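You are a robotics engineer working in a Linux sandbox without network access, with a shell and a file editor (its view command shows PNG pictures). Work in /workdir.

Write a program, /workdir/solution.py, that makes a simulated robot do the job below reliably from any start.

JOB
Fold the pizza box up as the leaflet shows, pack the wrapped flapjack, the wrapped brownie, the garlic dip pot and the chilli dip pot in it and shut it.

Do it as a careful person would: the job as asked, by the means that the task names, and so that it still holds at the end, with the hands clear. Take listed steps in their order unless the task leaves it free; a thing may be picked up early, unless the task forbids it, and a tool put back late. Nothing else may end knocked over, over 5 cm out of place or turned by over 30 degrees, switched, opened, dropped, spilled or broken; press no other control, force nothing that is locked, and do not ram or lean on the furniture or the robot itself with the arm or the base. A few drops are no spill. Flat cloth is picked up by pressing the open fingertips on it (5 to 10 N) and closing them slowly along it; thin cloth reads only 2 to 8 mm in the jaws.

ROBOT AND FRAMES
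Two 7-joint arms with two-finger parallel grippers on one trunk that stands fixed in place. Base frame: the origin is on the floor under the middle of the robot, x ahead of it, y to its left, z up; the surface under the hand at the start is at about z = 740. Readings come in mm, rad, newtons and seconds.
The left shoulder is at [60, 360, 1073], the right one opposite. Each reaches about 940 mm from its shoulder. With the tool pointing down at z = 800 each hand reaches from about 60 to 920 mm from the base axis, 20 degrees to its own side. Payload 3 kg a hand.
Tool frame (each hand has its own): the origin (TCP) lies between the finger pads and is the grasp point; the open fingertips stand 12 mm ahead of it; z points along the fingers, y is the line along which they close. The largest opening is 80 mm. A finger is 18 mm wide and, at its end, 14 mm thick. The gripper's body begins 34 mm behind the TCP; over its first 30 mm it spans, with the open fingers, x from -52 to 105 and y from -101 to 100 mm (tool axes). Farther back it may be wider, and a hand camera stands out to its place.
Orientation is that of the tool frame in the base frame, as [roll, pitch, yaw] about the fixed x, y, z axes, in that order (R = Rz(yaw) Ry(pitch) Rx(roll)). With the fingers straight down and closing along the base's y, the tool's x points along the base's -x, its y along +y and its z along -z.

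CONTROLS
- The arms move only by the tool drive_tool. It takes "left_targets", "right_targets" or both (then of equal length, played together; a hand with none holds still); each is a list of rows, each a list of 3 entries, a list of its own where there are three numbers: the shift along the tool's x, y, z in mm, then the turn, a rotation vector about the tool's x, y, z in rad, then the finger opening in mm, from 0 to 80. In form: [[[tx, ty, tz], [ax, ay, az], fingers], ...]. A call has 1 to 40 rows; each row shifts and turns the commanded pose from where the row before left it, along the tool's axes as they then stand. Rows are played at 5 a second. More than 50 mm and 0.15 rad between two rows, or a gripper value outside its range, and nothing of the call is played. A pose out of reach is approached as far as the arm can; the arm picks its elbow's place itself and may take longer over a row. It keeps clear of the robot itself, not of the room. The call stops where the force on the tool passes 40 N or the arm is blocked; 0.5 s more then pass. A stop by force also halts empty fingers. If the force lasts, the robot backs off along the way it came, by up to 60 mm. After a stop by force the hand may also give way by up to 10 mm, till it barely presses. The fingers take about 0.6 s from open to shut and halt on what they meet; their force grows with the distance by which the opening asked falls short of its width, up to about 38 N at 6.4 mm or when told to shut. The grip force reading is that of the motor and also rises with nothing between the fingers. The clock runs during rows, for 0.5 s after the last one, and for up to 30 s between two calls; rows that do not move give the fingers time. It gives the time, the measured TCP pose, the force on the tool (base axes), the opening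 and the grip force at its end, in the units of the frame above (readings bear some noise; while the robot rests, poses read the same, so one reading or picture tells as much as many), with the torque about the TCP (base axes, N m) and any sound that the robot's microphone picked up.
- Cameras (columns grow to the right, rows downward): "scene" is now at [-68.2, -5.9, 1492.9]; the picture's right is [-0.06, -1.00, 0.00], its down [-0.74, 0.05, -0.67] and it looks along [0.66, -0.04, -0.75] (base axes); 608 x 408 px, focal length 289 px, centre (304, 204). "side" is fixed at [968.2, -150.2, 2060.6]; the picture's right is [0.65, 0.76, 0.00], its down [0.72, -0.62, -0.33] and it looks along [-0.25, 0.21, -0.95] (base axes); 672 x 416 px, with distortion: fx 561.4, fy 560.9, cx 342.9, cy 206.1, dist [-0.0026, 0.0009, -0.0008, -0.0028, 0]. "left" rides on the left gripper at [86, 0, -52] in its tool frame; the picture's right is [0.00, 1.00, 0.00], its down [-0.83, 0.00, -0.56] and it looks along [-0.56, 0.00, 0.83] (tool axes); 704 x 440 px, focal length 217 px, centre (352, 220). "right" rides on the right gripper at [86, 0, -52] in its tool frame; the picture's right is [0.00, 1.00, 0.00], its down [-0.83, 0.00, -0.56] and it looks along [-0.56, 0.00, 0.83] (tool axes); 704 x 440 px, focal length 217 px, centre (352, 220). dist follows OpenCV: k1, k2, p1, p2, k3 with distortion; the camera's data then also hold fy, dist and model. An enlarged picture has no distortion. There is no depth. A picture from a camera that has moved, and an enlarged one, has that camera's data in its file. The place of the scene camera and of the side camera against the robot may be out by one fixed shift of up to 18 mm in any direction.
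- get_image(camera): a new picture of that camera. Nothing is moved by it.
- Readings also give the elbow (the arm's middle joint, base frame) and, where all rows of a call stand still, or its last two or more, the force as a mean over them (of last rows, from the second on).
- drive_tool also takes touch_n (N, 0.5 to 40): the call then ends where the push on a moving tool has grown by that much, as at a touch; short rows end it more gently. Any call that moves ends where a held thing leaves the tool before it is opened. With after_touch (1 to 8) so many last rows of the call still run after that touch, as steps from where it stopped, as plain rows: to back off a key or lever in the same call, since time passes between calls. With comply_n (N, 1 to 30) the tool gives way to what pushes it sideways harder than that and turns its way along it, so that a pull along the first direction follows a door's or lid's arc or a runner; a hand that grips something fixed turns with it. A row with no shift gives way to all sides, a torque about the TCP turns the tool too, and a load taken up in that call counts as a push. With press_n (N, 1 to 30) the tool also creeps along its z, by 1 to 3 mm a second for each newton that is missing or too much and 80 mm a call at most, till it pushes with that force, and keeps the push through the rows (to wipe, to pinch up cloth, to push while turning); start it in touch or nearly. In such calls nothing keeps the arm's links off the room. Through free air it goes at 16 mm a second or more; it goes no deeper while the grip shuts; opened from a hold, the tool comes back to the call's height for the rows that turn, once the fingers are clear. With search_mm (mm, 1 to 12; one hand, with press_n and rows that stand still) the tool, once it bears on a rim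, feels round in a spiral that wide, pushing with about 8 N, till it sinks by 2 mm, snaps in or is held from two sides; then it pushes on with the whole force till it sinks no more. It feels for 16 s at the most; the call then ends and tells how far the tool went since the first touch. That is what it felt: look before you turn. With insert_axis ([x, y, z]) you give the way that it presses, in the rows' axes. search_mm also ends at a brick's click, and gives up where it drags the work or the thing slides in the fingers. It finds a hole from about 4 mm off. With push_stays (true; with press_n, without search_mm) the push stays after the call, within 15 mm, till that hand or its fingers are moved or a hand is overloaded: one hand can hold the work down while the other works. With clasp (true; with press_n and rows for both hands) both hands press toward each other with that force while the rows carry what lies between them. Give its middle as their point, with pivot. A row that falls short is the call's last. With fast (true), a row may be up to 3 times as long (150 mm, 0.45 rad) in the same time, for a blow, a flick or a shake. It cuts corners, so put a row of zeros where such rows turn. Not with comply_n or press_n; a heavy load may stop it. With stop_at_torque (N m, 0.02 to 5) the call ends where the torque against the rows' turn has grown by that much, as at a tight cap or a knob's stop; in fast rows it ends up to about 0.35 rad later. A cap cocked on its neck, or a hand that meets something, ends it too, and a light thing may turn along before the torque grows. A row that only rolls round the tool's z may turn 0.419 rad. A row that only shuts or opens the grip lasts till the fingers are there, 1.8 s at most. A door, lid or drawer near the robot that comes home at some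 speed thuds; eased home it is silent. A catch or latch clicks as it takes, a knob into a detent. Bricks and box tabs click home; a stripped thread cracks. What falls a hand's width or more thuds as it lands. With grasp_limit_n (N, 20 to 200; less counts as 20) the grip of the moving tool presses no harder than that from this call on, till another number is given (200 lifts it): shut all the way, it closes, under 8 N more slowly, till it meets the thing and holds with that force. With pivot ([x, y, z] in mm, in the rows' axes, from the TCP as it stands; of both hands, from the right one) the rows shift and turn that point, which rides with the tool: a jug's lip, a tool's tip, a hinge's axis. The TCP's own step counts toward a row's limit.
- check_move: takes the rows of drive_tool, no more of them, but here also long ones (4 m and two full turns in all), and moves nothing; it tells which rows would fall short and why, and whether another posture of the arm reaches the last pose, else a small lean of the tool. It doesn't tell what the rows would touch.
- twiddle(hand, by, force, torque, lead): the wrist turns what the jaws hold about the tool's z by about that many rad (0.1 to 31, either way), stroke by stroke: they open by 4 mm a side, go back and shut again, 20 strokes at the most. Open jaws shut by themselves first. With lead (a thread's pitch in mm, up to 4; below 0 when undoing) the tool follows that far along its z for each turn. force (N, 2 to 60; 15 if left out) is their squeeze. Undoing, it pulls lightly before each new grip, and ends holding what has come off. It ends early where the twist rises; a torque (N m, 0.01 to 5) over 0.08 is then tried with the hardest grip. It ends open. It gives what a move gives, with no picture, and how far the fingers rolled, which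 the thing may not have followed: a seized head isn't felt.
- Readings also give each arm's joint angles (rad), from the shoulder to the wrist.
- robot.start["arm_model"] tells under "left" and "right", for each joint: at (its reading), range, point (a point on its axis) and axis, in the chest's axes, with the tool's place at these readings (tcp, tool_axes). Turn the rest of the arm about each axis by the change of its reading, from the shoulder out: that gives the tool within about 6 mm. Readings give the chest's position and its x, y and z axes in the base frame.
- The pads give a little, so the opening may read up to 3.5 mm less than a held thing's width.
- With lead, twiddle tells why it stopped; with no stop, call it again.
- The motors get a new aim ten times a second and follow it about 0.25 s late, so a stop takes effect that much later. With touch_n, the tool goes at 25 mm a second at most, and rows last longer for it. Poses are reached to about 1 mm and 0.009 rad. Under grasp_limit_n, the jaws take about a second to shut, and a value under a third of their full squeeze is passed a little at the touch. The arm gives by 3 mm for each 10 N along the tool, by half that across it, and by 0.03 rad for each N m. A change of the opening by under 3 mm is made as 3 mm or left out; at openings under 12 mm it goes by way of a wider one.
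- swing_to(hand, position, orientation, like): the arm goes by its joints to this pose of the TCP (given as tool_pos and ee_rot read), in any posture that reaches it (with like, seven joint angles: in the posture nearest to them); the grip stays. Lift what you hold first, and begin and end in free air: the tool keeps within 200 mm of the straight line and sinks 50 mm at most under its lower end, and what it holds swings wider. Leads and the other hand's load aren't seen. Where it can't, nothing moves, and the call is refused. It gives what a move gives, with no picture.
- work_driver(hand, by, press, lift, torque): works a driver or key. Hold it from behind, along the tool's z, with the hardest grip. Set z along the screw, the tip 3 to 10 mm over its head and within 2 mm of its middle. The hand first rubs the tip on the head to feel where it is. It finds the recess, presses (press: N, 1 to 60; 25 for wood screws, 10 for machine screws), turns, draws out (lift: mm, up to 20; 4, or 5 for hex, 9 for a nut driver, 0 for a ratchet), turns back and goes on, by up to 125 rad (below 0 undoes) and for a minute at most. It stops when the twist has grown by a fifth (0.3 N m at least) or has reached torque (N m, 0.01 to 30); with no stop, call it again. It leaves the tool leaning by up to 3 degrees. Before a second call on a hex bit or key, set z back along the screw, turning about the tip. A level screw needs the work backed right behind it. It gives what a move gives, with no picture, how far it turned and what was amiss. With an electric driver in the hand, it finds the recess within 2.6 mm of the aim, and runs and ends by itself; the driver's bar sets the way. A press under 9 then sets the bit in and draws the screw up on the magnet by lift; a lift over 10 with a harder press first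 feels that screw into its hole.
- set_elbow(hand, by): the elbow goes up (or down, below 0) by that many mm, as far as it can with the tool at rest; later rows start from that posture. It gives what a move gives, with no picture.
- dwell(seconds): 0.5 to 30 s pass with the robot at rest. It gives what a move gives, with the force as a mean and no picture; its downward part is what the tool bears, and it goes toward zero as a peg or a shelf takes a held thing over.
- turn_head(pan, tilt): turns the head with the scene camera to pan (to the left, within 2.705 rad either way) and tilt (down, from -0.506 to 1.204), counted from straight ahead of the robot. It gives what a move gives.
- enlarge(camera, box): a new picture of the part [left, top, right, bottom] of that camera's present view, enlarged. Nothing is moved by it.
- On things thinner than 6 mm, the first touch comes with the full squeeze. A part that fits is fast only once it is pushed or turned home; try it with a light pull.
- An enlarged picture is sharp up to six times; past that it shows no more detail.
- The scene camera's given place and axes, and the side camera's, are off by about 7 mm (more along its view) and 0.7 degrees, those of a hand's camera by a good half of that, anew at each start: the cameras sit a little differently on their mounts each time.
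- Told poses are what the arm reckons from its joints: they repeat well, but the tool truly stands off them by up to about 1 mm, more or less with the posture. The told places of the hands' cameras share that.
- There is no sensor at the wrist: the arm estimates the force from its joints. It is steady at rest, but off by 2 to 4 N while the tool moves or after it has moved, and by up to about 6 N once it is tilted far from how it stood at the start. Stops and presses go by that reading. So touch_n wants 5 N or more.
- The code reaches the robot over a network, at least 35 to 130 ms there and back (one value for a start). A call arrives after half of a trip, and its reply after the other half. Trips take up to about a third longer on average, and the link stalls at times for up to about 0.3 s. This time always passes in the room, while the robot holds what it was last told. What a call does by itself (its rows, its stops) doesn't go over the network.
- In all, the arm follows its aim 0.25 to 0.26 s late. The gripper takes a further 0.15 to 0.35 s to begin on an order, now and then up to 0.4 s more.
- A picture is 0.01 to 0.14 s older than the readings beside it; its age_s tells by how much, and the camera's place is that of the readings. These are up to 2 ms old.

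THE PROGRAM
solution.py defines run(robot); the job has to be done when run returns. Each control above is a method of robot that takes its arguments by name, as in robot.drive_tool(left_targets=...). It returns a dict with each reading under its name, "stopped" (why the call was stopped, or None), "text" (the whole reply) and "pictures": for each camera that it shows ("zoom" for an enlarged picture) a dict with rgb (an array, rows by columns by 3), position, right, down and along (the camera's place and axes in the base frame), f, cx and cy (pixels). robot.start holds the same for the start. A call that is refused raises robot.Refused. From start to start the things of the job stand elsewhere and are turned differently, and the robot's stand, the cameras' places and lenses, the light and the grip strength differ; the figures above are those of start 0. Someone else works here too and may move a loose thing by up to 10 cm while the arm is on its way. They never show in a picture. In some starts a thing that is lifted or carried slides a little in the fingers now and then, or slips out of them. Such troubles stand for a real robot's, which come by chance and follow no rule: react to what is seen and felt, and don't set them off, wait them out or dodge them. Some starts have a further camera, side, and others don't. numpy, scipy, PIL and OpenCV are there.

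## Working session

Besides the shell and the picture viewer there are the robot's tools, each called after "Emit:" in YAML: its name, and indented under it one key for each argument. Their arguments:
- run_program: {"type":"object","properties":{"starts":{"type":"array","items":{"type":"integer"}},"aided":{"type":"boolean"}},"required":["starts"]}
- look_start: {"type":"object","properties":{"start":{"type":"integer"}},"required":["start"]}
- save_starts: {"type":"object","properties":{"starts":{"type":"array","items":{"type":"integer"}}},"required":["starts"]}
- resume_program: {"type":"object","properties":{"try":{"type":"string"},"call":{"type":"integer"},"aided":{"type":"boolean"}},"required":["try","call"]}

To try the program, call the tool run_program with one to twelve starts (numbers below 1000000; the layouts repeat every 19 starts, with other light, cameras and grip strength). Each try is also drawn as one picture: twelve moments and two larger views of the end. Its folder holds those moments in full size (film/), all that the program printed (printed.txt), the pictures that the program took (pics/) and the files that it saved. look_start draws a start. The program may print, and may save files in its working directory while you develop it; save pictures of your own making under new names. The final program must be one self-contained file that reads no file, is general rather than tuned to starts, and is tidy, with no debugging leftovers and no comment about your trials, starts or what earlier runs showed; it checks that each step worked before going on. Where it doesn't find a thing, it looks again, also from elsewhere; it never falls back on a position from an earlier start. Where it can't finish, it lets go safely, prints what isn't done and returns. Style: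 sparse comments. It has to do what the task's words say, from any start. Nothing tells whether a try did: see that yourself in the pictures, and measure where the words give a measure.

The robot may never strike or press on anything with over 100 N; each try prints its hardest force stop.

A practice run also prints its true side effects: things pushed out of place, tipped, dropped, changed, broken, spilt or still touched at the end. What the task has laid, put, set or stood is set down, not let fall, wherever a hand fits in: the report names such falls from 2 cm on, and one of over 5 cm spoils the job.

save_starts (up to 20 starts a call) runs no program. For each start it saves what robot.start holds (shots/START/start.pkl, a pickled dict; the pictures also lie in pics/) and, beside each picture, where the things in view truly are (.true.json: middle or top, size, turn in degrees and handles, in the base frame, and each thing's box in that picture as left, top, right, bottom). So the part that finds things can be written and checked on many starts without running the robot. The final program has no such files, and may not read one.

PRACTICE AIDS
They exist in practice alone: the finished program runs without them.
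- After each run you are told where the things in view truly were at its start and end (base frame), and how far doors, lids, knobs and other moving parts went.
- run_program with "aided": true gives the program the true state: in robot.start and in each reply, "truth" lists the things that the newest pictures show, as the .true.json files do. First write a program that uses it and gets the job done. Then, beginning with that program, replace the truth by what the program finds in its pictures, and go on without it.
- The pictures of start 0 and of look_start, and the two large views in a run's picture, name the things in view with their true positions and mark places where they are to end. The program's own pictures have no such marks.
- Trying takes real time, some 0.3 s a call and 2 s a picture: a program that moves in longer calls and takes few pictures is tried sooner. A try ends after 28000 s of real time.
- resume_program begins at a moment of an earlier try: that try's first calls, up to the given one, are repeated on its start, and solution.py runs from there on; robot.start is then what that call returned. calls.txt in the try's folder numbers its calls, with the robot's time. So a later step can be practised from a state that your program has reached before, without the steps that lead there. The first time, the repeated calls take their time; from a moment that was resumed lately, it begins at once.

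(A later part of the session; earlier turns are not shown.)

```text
truly, at the start (base frame, mm): pizza box middle [623.0, 152.0, 741.0], turned -11.0 degrees; wrapped flapjack middle [496.0, -184.0, 761.0], turned -83.0 degrees; pizza box inside top [624.0, 154.0, 743.0], turned -11.0 degrees; wrapped brownie middle [572.0, -175.0, 763.0], turned -83.0 degrees; garlic dip pot middle [410.0, -152.0, 765.0], turned -83.0 degrees; chilli dip pot middle [420.0, -235.0, 765.0], turned -83.0 degrees; pizza box left side middle [514.0, 174.0, 741.0], turned to 0.0 degrees (shut 90.0, open 0.0); pizza box left front ear middle [492.0, 59.0, 741.0], turned to 0.0 degrees (shut 90.0, open 0.0); pizza box front wall middle [601.0, 38.0, 741.0], turned to -0.0 degrees (shut 90.0, open 0.0); green board middle [495.0, -184.0, 745.0], turned -83.0 degrees; pizza box wall top middle [596.0, 16.0, 741.0], turned to 0.0 degrees (shut 90.0, open 0.0); pizza box left back ear middle [537.0, 287.0, 741.0], turned to 0.0 degrees (shut 90.0, open 0.0); pizza box back wall middle [646.0, 266.0, 741.0], turned to 0.0 degrees (shut 90.0, open 0.0); pizza box inner wall middle [592.0, -6.0, 741.0], turned to 0.0 degrees (shut 90.0, open 0.0); pizza box right side middle [732.0, 130.0, 741.0], turned to 0.0 degrees (shut 90.0, open 0.0); pizza box right front ear middle [709.0, 15.0, 741.0], turned to 0.0 degrees (shut 90.0, open 0.0)
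truly, at the end (base frame, mm): pizza box middle [480.0, 72.0, 741.0], turned 5.0 degrees; wrapped flapjack middle [444.0, 44.0, 754.0], turned -84.0 degrees; pizza box inside top [480.0, 74.0, 743.0], turned 5.0 degrees; wrapped brownie middle [516.0, 118.0, 756.0], turned -85.0 degrees; garlic dip pot middle [439.0, 126.0, 758.0], turned -67.0 degrees; chilli dip pot middle [517.0, 42.0, 758.0], turned -93.0 degrees; pizza box wall top middle [489.0, -21.0, 781.0], turned to 78.1 degrees (shut 90.0, open 0.0); pizza box lid flap middle [488.0, -13.0, 764.0], turned to 85.7 degrees (shut 90.0, open 0.0); pizza box inner wall middle [488.0, -17.0, 763.0], turned to 100.6 degrees (shut 90.0, open 0.0); pizza box front wall middle [489.0, -24.0, 761.0], turned to 89.4 degrees (shut 90.0, open 0.0); pizza box back wall middle [471.0, 169.0, 761.0], turned to 86.8 degrees (shut 90.0, open 0.0); pizza box right back ear middle [540.0, 172.0, 761.0], turned to 89.3 degrees (shut 90.0, open 0.0); pizza box right front ear middle [556.0, -15.0, 761.0], turned to 89.5 degrees (shut 90.0, open 0.0); pizza box left front ear middle [422.0, -27.0, 761.0], turned to 89.5 degrees (shut 90.0, open 0.0); pizza box lid middle [479.0, 79.0, 780.0], turned to 93.6 degrees (shut 90.0, open 0.0); pizza box left back ear middle [402.0, 159.0, 761.0], turned to 89.3 degrees (shut 90.0, open 0.0)
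truly, parts that move: pizza box left side turns from 90 (shut) to 0 (open) degrees: 0 at the start, 0 to 158.2 on the way, 89.9 at the end; pizza box left front ear turns from 90 (shut) to 0 (open) degrees: 0 at the start, -67.7 to 157.3 on the way, 89.5 at the end; pizza box front wall turns from 90 (shut) to 0 (open) degrees: -0 at the start, -0 to 91.2 on the way, 89.4 at the end; pizza box wall top turns from 90 (shut) to 0 (open) degrees: 0 at the start, 0 to 98.3 on the way, 78.1 at the end; pizza box left back ear turns from 90 (shut) to 0 (open) degrees: 0 at the start, -71.3 to 156.5 on the way, 89.3 at the end; pizza box back wall turns from 90 (shut) to 0 (open) degrees: 0 at the start, -2.5 to 90.7 on the way, 86.8 at the end; pizza box inner wall turns from 90 (shut) to 0 (open) degrees: 0 at the start, 0 to 111 on the way, 100.6 at the end; pizza box right side turns from 90 (shut) to 0 (open) degrees: 0 at the start, 0 to 158.5 on the way, 90.2 at the end
moving the box: stopped in row 21 (right hand): the force on the tool passed its limit at 40 N (the readings are from after the stop); the commanded pose is now the measured one
The box is folded, packed and shut.

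start 126: the program ran to its end; ended at 777 s after 491 calls; force stops 0; side effects: none; picture: runs/096_start126/film.png
truly, at the start (base frame, mm): pizza box middle [573.0, 243.0, 741.0], turned 15.0 degrees; wrapped flapjack middle [528.0, -156.0, 761.0], turned 125.0 degrees; pizza box inside top [573.0, 245.0, 743.0], turned 15.0 degrees; wrapped brownie middle [464.0, -200.0, 763.0], turned 125.0 degrees; garlic dip pot middle [618.0, -145.0, 765.0], turned 125.0 degrees; chilli dip pot middle [570.0, -76.0, 765.0], turned 125.0 degrees; pizza box left side middle [466.0, 215.0, 741.0], turned to 0.0 degrees (shut 90.0, open 0.0); green board middle [529.0, -156.0, 745.0], turned 125.0 degrees; pizza box left front ear middle [496.0, 101.0, 741.0], turned to 0.0 degrees (shut 90.0, open 0.0); small flame crown middle [515.0, -360.0, 757.0], turned -90.0 degrees; pizza box front wall middle [603.0, 131.0, 741.0], turned to -0.0 degrees (shut 90.0, open 0.0); pizza box left back ear middle [437.0, 327.0, 741.0], turned to 0.0 degrees (shut 90.0, open 0.0); pizza box wall top middle [609.0, 109.0, 741.0], turned to 0.0 degrees (shut 90.0, open 0.0); burner cap middle [595.0, -360.0, 748.0], turned -90.0 degrees; pizza box back wall middle [544.0, 356.0, 741.0], turned to -0.0 degrees (shut 90.0, open 0.0); pizza box inner wall middle [614.0, 87.0, 741.0], turned to 0.0 degrees (shut 90.0, open 0.0)
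truly, at the end (base frame, mm): pizza box middle [430.0, 118.0, 741.0], turned 6.0 degrees; wrapped flapjack middle [394.0, 90.0, 754.0], turned 96.0 degrees; pizza box inside top [430.0, 120.0, 743.0], turned 6.0 degrees; wrapped brownie middle [465.0, 164.0, 756.0], turned 96.0 degrees; garlic dip pot middle [388.0, 172.0, 758.0], turned 141.0 degrees; chilli dip pot middle [467.0, 88.0, 758.0], turned 115.0 degrees; pizza box wall top middle [440.0, 25.0, 781.0], turned to 78.6 degrees (shut 90.0, open 0.0); pizza box right back ear middle [489.0, 218.0, 761.0], turned to 89.3 degrees (shut 90.0, open 0.0); pizza box right front ear middle [506.0, 32.0, 761.0], turned to 89.5 degrees (shut 90.0, open 0.0); pizza box inner wall middle [439.0, 29.0, 763.0], turned to 100.2 degrees (shut 90.0, open 0.0); pizza box front wall middle [440.0, 22.0, 761.0], turned to 89.4 degrees (shut 90.0, open 0.0); pizza box lid flap middle [439.0, 34.0, 762.0], turned to 85.4 degrees (shut 90.0, open 0.0); pizza box back wall middle [420.0, 216.0, 761.0], turned to 86.9 degrees (shut 90.0, open 0.0); pizza box lid middle [429.0, 125.0, 779.0], turned to 94.0 degrees (shut 90.0, open 0.0); pizza box right lid wing middle [515.0, 132.0, 764.0], turned to 95.9 degrees (shut 90.0, open 0.0); pizza box left front ear middle [373.0, 19.0, 761.0], turned to 89.5 degrees (shut 90.0, open 0.0)
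truly, parts that move: pizza box left side turns from 90 (shut) to 0 (open) degrees: 0 at the start, 0 to 152.8 on the way, 90 at the end; pizza box left front ear turns from 90 (shut) to 0 (open) degrees: 0 at the start, -52.7 to 154.7 on the way, 89.5 at the end; pizza box front wall turns from 90 (shut) to 0 (open) degrees: -0 at the start, -0 to 91.7 on the way, 89.4 at the end; pizza box left back ear turns from 90 (shut) to 0 (open) degrees: 0 at the start, -52.6 to 158.2 on the way, 89.3 at the end; pizza box wall top turns from 90 (shut) to 0 (open) degrees: 0 at the start, 0 to 97.4 on the way, 78.6 at the end; pizza box back wall turns from 90 (shut) to 0 (open) degrees: -0 at the start, -2.3 to 90.7 on the way, 86.9 at the end; pizza box inner wall turns from 90 (shut) to 0 (open) degrees: 0 at the start, 0 to 109.7 on the way, 100.2 at the end; pizza box left lid wing turns from 90 (shut) to 0 (open) degrees: 0 at the start, 0 to 172 on the way, 97.3 at the end
wrapped brownie packed: stopped in row 7 (right hand): the held thing left the tool; the commanded pose is now the measured one
The box is folded, packed and shut.

start 127: the program ran to its end; ended at 762 s after 481 calls; force stops 0; side effects: none; picture: runs/096_start127/film.png
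truly, at the start (base frame, mm): pizza box middle [570.0, 191.0, 741.0], turned 60.0 degrees; wrapped flapjack middle [517.0, -102.0, 761.0], turned -93.0 degrees; pizza box inside top [569.0, 191.0, 743.0], turned 60.0 degrees; wrapped brownie middle [594.0, -107.0, 763.0], turned -93.0 degrees; garlic dip pot middle [439.0, -56.0, 765.0], turned -93.0 degrees; chilli dip pot middle [434.0, -140.0, 765.0], turned -93.0 degrees; pizza box back wall middle [470.0, 249.0, 741.0], turned to 0.0 degrees (shut 90.0, open 0.0); small flame crown middle [515.0, -360.0, 757.0], turned -90.0 degrees; pizza box right side middle [626.0, 287.0, 741.0], turned to 0.0 degrees (shut 90.0, open 0.0); pizza box left side middle [514.0, 95.0, 741.0], turned to 0.0 degrees (shut 90.0, open 0.0); pizza box right back ear middle [527.0, 345.0, 741.0], turned to 0.0 degrees (shut 90.0, open 0.0); burner cap middle [595.0, -360.0, 748.0], turned -90.0 degrees; pizza box left back ear middle [415.0, 153.0, 741.0], turned to 0.0 degrees (shut 90.0, open 0.0); pizza box front wall middle [671.0, 132.0, 741.0], turned to -0.0 degrees (shut 90.0, open 0.0); pizza box wall top middle [690.0, 120.0, 741.0], turned to 0.0 degrees (shut 90.0, open 0.0); pizza box lid middle [374.0, 305.0, 741.0], turned to 0.0 degrees (shut 90.0, open 0.0)
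truly, at the end (base frame, mm): pizza box middle [402.0, 139.0, 741.0], turned 0.0 degrees; wrapped flapjack middle [362.0, 114.0, 754.0], turned -90.0 degrees; pizza box inside top [402.0, 141.0, 743.0], turned 0.0 degrees; wrapped brownie middle [443.0, 181.0, 756.0], turned -90.0 degrees; garlic dip pot middle [365.0, 197.0, 758.0], turned -83.0 degrees; chilli dip pot middle [434.0, 105.0, 758.0], turned -110.0 degrees; pizza box wall top middle [402.0, 46.0, 781.0], turned to 79.5 degrees (shut 90.0, open 0.0); pizza box right back ear middle [471.0, 233.0, 761.0], turned to 89.3 degrees (shut 90.0, open 0.0); pizza box back wall middle [402.0, 237.0, 761.0], turned to 86.8 degrees (shut 90.0, open 0.0); pizza box lid flap middle [402.0, 54.0, 764.0], turned to 85.7 degrees (shut 90.0, open 0.0); pizza box inner wall middle [402.0, 49.0, 763.0], turned to 99.3 degrees (shut 90.0, open 0.0); pizza box front wall middle [402.0, 42.0, 761.0], turned to 89.3 degrees (shut 90.0, open 0.0); pizza box right lid wing middle [486.0, 144.0, 765.0], turned to 98.0 degrees (shut 90.0, open 0.0); pizza box right side middle [493.0, 139.0, 761.0], turned to 89.8 degrees (shut 90.0, open 0.0); pizza box lid middle [402.0, 146.0, 780.0], turned to 93.6 degrees (shut 90.0, open 0.0); green board middle [516.0, -102.0, 745.0], turned -93.0 degrees
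truly, parts that move: pizza box back wall turns from 90 (shut) to 0 (open) degrees: 0 at the start, -2.5 to 90.7 on the way, 86.8 at the end; pizza box right side turns from 90 (shut) to 0 (open) degrees: 0 at the start, 0 to 158.3 on the way, 89.8 at the end; pizza box left side turns from 90 (shut) to 0 (open) degrees: 0 at the start, 0 to 156.2 on the way, 90 at the end; pizza box right back ear turns from 90 (shut) to 0 (open) degrees: 0 at the start, -71.7 to 159.5 on the way, 89.3 at the end; pizza box left back ear turns from 90 (shut) to 0 (open) degrees: 0 at the start, -64.3 to 156.1 on the way, 89.3 at the end; pizza box front wall turns from 90 (shut) to 0 (open) degrees: -0 at the start, -0 to 91.1 on the way, 89.3 at the end; pizza box wall top turns from 90 (shut) to 0 (open) degrees: 0 at the start, 0 to 98.5 on the way, 79.5 at the end; pizza box lid turns from 90 (shut) to 0 (open) degrees: 0 at the start, -1.6 to 93.6 on the way, 93.6 at the end
wrapped brownie packed: stopped in row 7 (right hand): the held thing left the tool; the commanded pose is now the measured one
The box is folded, packed and shut.

start 128: the program ran to its end; ended at 704 s after 448 calls; force stops 0; side effects: none; picture: runs/096_start128/film.png
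truly, at the start (base frame, mm): pizza box middle [621.0, 213.0, 741.0], turned 128.0 degrees; wrapped flapjack middle [616.0, -192.0, 761.0], turned 4.0 degrees; pizza box inside top [620.0, 212.0, 743.0], turned 128.0 degrees; wrapped brownie middle [611.0, -116.0, 763.0], turned 4.0 degrees; garlic dip pot middle [580.0, -276.0, 765.0], turned 4.0 degrees; chilli dip pot middle [664.0, -270.0, 765.0], turned 4.0 degrees; green board middle [616.0, -193.0, 745.0], turned 4.0 degrees; small flame crown middle [565.0, -410.0, 757.0], turned -90.0 degrees; burner cap middle [645.0, -410.0, 748.0], turned -90.0 degrees; pizza box back wall middle [530.0, 141.0, 741.0], turned to 0.0 degrees (shut 90.0, open 0.0); pizza box left back ear middle [599.0, 54.0, 741.0], turned to 0.0 degrees (shut 90.0, open 0.0); pizza box left side middle [690.0, 126.0, 741.0], turned to 0.0 degrees (shut 90.0, open 0.0); pizza box right back ear middle [461.0, 228.0, 741.0], turned to 0.0 degrees (shut 90.0, open 0.0); drip dish middle [425.0, -485.0, 749.0], turned -90.0 degrees; pizza box lid middle [443.0, 71.0, 741.0], turned to 0.0 degrees (shut 90.0, open 0.0); pizza box right side middle [552.0, 300.0, 741.0], turned to 0.0 degrees (shut 90.0, open 0.0)
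truly, at the end (base frame, mm): pizza box middle [480.0, 71.0, 741.0], turned 6.0 degrees; wrapped flapjack middle [444.0, 42.0, 754.0], turned 96.0 degrees; pizza box inside top [480.0, 72.0, 743.0], turned 6.0 degrees; wrapped brownie middle [515.0, 116.0, 756.0], turned 96.0 degrees; garlic dip pot middle [439.0, 125.0, 758.0], turned 25.0 degrees; chilli dip pot middle [516.0, 40.0, 758.0], turned -6.0 degrees; pizza box wall top middle [489.0, -22.0, 781.0], turned to 79.0 degrees (shut 90.0, open 0.0); pizza box inner wall middle [489.0, -19.0, 763.0], turned to 99.8 degrees (shut 90.0, open 0.0); pizza box front wall middle [490.0, -26.0, 761.0], turned to 89.4 degrees (shut 90.0, open 0.0); pizza box lid flap middle [488.0, -14.0, 763.0], turned to 85.7 degrees (shut 90.0, open 0.0); pizza box back wall middle [470.0, 168.0, 761.0], turned to 86.9 degrees (shut 90.0, open 0.0); pizza box right back ear middle [539.0, 171.0, 761.0], turned to 89.3 degrees (shut 90.0, open 0.0); pizza box right front ear middle [556.0, -15.0, 761.0], turned to 89.5 degrees (shut 90.0, open 0.0); pizza box left front ear middle [422.0, -29.0, 761.0], turned to 89.5 degrees (shut 90.0, open 0.0); pizza box lid middle [479.0, 78.0, 780.0], turned to 93.7 degrees (shut 90.0, open 0.0); pizza box left back ear middle [402.0, 157.0, 761.0], turned to 89.3 degrees (shut 90.0, open 0.0)
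truly, parts that move: pizza box back wall turns from 90 (shut) to 0 (open) degrees: 0 at the start, -2.3 to 90.7 on the way, 86.9 at the end; pizza box left back ear turns from 90 (shut) to 0 (open) degrees: 0 at the start, -71.4 to 156.4 on the way, 89.3 at the end; pizza box left side turns from 90 (shut) to 0 (open) degrees: 0 at the start, 0 to 158.2 on the way, 90 at the end; pizza box right back ear turns from 90 (shut) to 0 (open) degrees: 0 at the start, -69.1 to 153.3 on the way, 89.3 at the end; pizza box lid turns from 90 (shut) to 0 (open) degrees: 0 at the start, -1.7 to 93.7 on the way, 93.7 at the end; pizza box right side turns from 90 (shut) to 0 (open) degrees: 0 at the start, 0 to 157.6 on the way, 90.2 at the end; pizza box left lid wing turns from 90 (shut) to 0 (open) degrees: 0 at the start, 0 to 172 on the way, 98.8 at the end; pizza box lid flap turns from 90 (shut) to 0 (open) degrees: 0 at the start, 0 to 111.5 on the way, 85.7 at the end
The box is folded, packed and shut.

start 129: the program ran to its end; ended at 748 s after 486 calls; force stops 0; side effects: none; picture: runs/096_start129/film.png
truly, at the start (base frame, mm): pizza box middle [622.0, 104.0, 741.0], turned 6.0 degrees; wrapped flapjack middle [499.0, -250.0, 761.0], turned 132.0 degrees; pizza box inside top [622.0, 106.0, 743.0], turned 6.0 degrees; wrapped brownie middle [442.0, -302.0, 763.0], turned 132.0 degrees; garlic dip pot middle [587.0, -227.0, 765.0], turned 132.0 degrees; chilli dip pot middle [531.0, -164.0, 765.0], turned 132.0 degrees; small flame crown middle [515.0, -460.0, 757.0], turned -90.0 degrees; burner cap middle [595.0, -460.0, 748.0], turned -90.0 degrees; burner head middle [550.0, -570.0, 765.0], turned -90.0 degrees; pizza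 box back wall middle [609.0, 219.0, 741.0], turned to 0.0 degrees (shut 90.0, open 0.0); pizza box right back ear middle [719.0, 231.0, 741.0], turned to 0.0 degrees (shut 90.0, open 0.0); pizza box right side middle [733.0, 116.0, 741.0], turned to 0.0 degrees (shut 90.0, open 0.0); drip dish middle [375.0, -535.0, 749.0], turned -90.0 degrees; green board middle [500.0, -249.0, 745.0], turned 132.0 degrees; pizza box left back ear middle [499.0, 206.0, 741.0], turned to 0.0 degrees (shut 90.0, open 0.0); pizza box left side middle [512.0, 91.0, 741.0], turned to 0.0 degrees (shut 90.0, open 0.0)
truly, at the end (base frame, mm): pizza box middle [484.0, 74.0, 741.0], turned 8.0 degrees; wrapped flapjack middle [451.0, 44.0, 754.0], turned 98.0 degrees; pizza box inside top [484.0, 76.0, 743.0], turned 8.0 degrees; wrapped brownie middle [518.0, 122.0, 756.0], turned 98.0 degrees; garlic dip pot middle [441.0, 126.0, 758.0], turned 151.0 degrees; chilli dip pot middle [523.0, 46.0, 758.0], turned 125.0 degrees; pizza box wall top middle [497.0, -18.0, 781.0], turned to 80.1 degrees (shut 90.0, open 0.0); pizza box front wall middle [497.0, -22.0, 761.0], turned to 89.3 degrees (shut 90.0, open 0.0); pizza box inner wall middle [496.0, -15.0, 763.0], turned to 98.7 degrees (shut 90.0, open 0.0); pizza box lid flap middle [496.0, -10.0, 763.0], turned to 85.6 degrees (shut 90.0, open 0.0); pizza box back wall middle [470.0, 171.0, 761.0], turned to 86.8 degrees (shut 90.0, open 0.0); pizza box right back ear middle [540.0, 176.0, 761.0], turned to 89.2 degrees (shut 90.0, open 0.0); pizza box left front ear middle [430.0, -28.0, 761.0], turned to 89.5 degrees (shut 90.0, open 0.0); pizza box right front ear middle [564.0, -9.0, 761.0], turned to 89.5 degrees (shut 90.0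, open 0.0); pizza box lid middle [483.0, 81.0, 780.0], turned to 93.7 degrees (shut 90.0, open 0.0); pizza box left back ear middle [402.0, 157.0, 761.0], turned to 89.3 degrees (shut 90.0, open 0.0)
truly, parts that move: pizza box back wall turns from 90 (shut) to 0 (open) degrees: 0 at the start, -2.3 to 90.7 on the way, 86.8 at the end; pizza box right back ear turns from 90 (shut) to 0 (open) degrees: 0 at the start, -72.6 to 156.3 on the way, 89.2 at the end; pizza box right side turns from 90 (shut) to 0 (open) degrees: 0 at the start, 0 to 158.6 on the way, 89.1 at the end; pizza box left back ear turns from 90 (shut) to 0 (open) degrees: 0 at the start, -68.2 to 158.1 on the way, 89.3 at the end; pizza box left side turns from 90 (shut) to 0 (open) degrees: 0 at the start, 0 to 157.3 on the way, 90 at the end; pizza box left lid wing turns from 90 (shut) to 0 (open) degrees: 0 at the start, 0 to 171.5 on the way, 96.3 at the end; pizza box left front ear turns from 90 (shut) to 0 (open) degrees: 0 at the start, -68.1 to 158.6 on the way, 89.5 at the end; pizza box lid turns from 90 (shut) to 0 (open) degrees: 0 at the start, -1.5 to 93.7 on the way, 93.7 at the end
The box is folded, packed and shut.

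start 130: the program ran to its end; ended at 780 s after 486 calls; force stops 2, the hardest at 40 N; side effects: none; picture: runs/096_start130/film.png
truly, at the start (base frame, mm): pizza box middle [574.0, 161.0, 741.0], turned 8.0 degrees; wrapped flapjack middle [536.0, -186.0, 761.0], turned -5.0 degrees; pizza box inside top [574.0, 163.0, 743.0], turned 8.0 degrees; wrapped brownie middle [543.0, -110.0, 763.0], turned -5.0 degrees; garlic dip pot middle [486.0, -263.0, 765.0], turned -5.0 degrees; chilli dip pot middle [570.0, -271.0, 765.0], turned -5.0 degrees; pizza box right side middle [684.0, 176.0, 741.0], turned to 0.0 degrees (shut 90.0, open 0.0); pizza box front wall middle [590.0, 46.0, 741.0], turned to -0.0 degrees (shut 90.0, open 0.0); pizza box right front ear middle [700.0, 60.0, 741.0], turned to 0.0 degrees (shut 90.0, open 0.0); small flame crown middle [515.0, -410.0, 757.0], turned -90.0 degrees; pizza box right back ear middle [668.0, 290.0, 741.0], turned to 0.0 degrees (shut 90.0, open 0.0); pizza box back wall middle [558.0, 276.0, 741.0], turned to 0.0 degrees (shut 90.0, open 0.0); pizza box wall top middle [593.0, 23.0, 741.0], turned to 0.0 degrees (shut 90.0, open 0.0); burner cap middle [595.0, -410.0, 748.0], turned -90.0 degrees; pizza box left side middle [464.0, 146.0, 741.0], turned to 0.0 degrees (shut 90.0, open 0.0); pizza box inner wall middle [596.0, 1.0, 741.0], turned to 0.0 degrees (shut 90.0, open 0.0)
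truly, at the end (base frame, mm): pizza box middle [462.0, 93.0, 741.0], turned 7.0 degrees; wrapped flapjack middle [426.0, 63.0, 754.0], turned 97.0 degrees; pizza box inside top [461.0, 95.0, 743.0], turned 7.0 degrees; wrapped brownie middle [495.0, 138.0, 756.0], turned 98.0 degrees; garlic dip pot middle [415.0, 145.0, 758.0], turned 27.0 degrees; chilli dip pot middle [500.0, 63.0, 758.0], turned -14.0 degrees; pizza box wall top middle [473.0, 0.0, 781.0], turned to 78.9 degrees (shut 90.0, open 0.0); pizza box right back ear middle [519.0, 194.0, 761.0], turned to 89.3 degrees (shut 90.0, open 0.0); pizza box lid flap middle [472.0, 8.0, 765.0], turned to 86.0 degrees (shut 90.0, open 0.0); pizza box front wall middle [473.0, -3.0, 761.0], turned to 89.4 degrees (shut 90.0, open 0.0); pizza box inner wall middle [472.0, 4.0, 763.0], turned to 99.9 degrees (shut 90.0, open 0.0); pizza box back wall middle [450.0, 190.0, 761.0], turned to 86.8 degrees (shut 90.0, open 0.0); pizza box right front ear middle [539.0, 8.0, 761.0], turned to 89.5 degrees (shut 90.0, open 0.0); pizza box lid middle [461.0, 100.0, 780.0], turned to 93.2 degrees (shut 90.0, open 0.0); pizza box left front ear middle [406.0, -8.0, 761.0], turned to 89.5 degrees (shut 90.0, open 0.0); pizza box right lid wing middle [545.0, 108.0, 766.0], turned to 98.5 degrees (shut 90.0, open 0.0)
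truly, parts that move: pizza box right side turns from 90 (shut) to 0 (open) degrees: 0 at the start, 0 to 158.6 on the way, 90.1 at the end; pizza box front wall turns from 90 (shut) to 0 (open) degrees: -0 at the start, -0 to 91.7 on the way, 89.4 at the end; pizza box right front ear turns from 90 (shut) to 0 (open) degrees: 0 at the start, -67.1 to 156.8 on the way, 89.5 at the end; pizza box right back ear turns from 90 (shut) to 0 (open) degrees: 0 at the start, -72.6 to 153.8 on the way, 89.3 at the end; pizza box back wall turns from 90 (shut) to 0 (open) degrees: 0 at the start, -2.2 to 90.7 on the way, 86.8 at the end; pizza box wall top turns from 90 (shut) to 0 (open) degrees: 0 at the start, 0 to 97.8 on the way, 78.9 at the end; pizza box left side turns from 90 (shut) to 0 (open) degrees: 0 at the start, 0 to 157.4 on the way, 90.3 at the end; pizza box inner wall turns from 90 (shut) to 0 (open) degrees: 0 at the start, 0 to 109.7 on the way, 99.9 at the end
moving the box: stopped in row 15 (right hand): the force on the tool passed its limit at 40 N (the readings are from after the stop); the commanded pose is now the measured one
moving the box: stopped in row 13 (right hand): the force on the tool passed its limit at 40 N (the readings are from after the stop); the commanded pose is now the measured one
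The box is folded, packed and shut.
```

```bash
cd /workdir; ls; cmp solution.py keep_096.py; wc -l src/*.py; ls runs/096_start123 runs/096_start123/pics | head -100; cat runs/096_start123/printed.txt
```

```text
F2
L
L2
R
S
build
dev.py
e1.py
e10.py
e11.py
e12.py
e13.py
e2.py
e3.py
e4.py
e5.py
e6.py
e7.py
e8.py
e9.py
ed.py
fake.py
fake2.py
feas.py
geom.py
gl.py
head.py
jc.py
keep_051.py
keep_074.py
keep_083.py
keep_086.py
keep_087.py
keep_096.py
kin.py
lay.py
lay2.py
lay3.py
lib0.py
lib1.py
mk.sh
mont.py
ops1.py
ops2.py
ops3.py
ops4.py
ops5.py
ov.py
over.py
pics
probe.py
rect.py
rect2.py
rectify.py
runs
shots
solution.py
src
st2.py
start0
stat.py
summ.py
t1.py
t10.py
t2.py
t3.py
t4.py
t5.py
t6.py
t7.py
t8.py
t9.py
thumb.py
tm.py
topmap.py
v
vv.py
x1.py
x2.py
x3.py
x4.py
x5.py
x6.py
x7.py
zz.py
  234 src/a_base.py
   71 src/b_model.py
  263 src/c_sight.py
  135 src/d_plan.py
  234 src/e_bench.py
  499 src/f_job.py
 1436 total
runs/096_start123:
calls.txt
film
film.png
pics
printed.txt
solution.py

runs/096_start123/pics:
000_left.json
000_left.png
000_right.json
000_right.png
000_scene.json
000_scene.png
000_side.json
000_side.png
003_left.json
003_left.png
004_right.json
004_right.png
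007_left.json
007_left.png
008_right.json
008_right.png
010_left.json
010_left.png
011_right.json
011_right.png
012_scene.json
012_scene.png
013_zoom.json
013_zoom.png
014_zoom.json
014_zoom.png
015_zoom.json
015_zoom.png
016_zoom.json
016_zoom.png
019_left.json
019_left.png
020_right.json
020_right.png
021_scene.json
021_scene.png
023_left.json
023_left.png
024_right.json
024_right.png
033_left.json
033_left.png
034_right.json
034_right.png
035_scene.json
035_scene.png
037_left.json
037_left.png
038_right.json
038_right.png
048_left.json
048_left.png
049_right.json
049_right.png
050_scene.json
050_scene.png
052_left.json
052_left.png
053_right.json
053_right.png
075_left.json
075_left.png
076_right.json
076_right.png
078_left.json
078_left.png
079_right.json
079_right.png
080_scene.json
080_scene.png
082_right.json
082_right.png
083_left.json
083_left.png
098_left.json
098_left.png
099_right.json
099_right.png
101_left.json
101_left.png
102_right.json
102_right.png
103_scene.json
103_scene.png
105_right.json
105_right.png
106_left.json
106_left.png
123_left.json
123_left.png
124_right.json
flap in: the box is not where it was
flap in: the box is not where it was
flap in: the box is not where it was
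Not done: flap in, wrapped flapjack packed, wrapped brownie packed, garlic dip pot packed, chilli dip pot packed, food counted, lid shut
```

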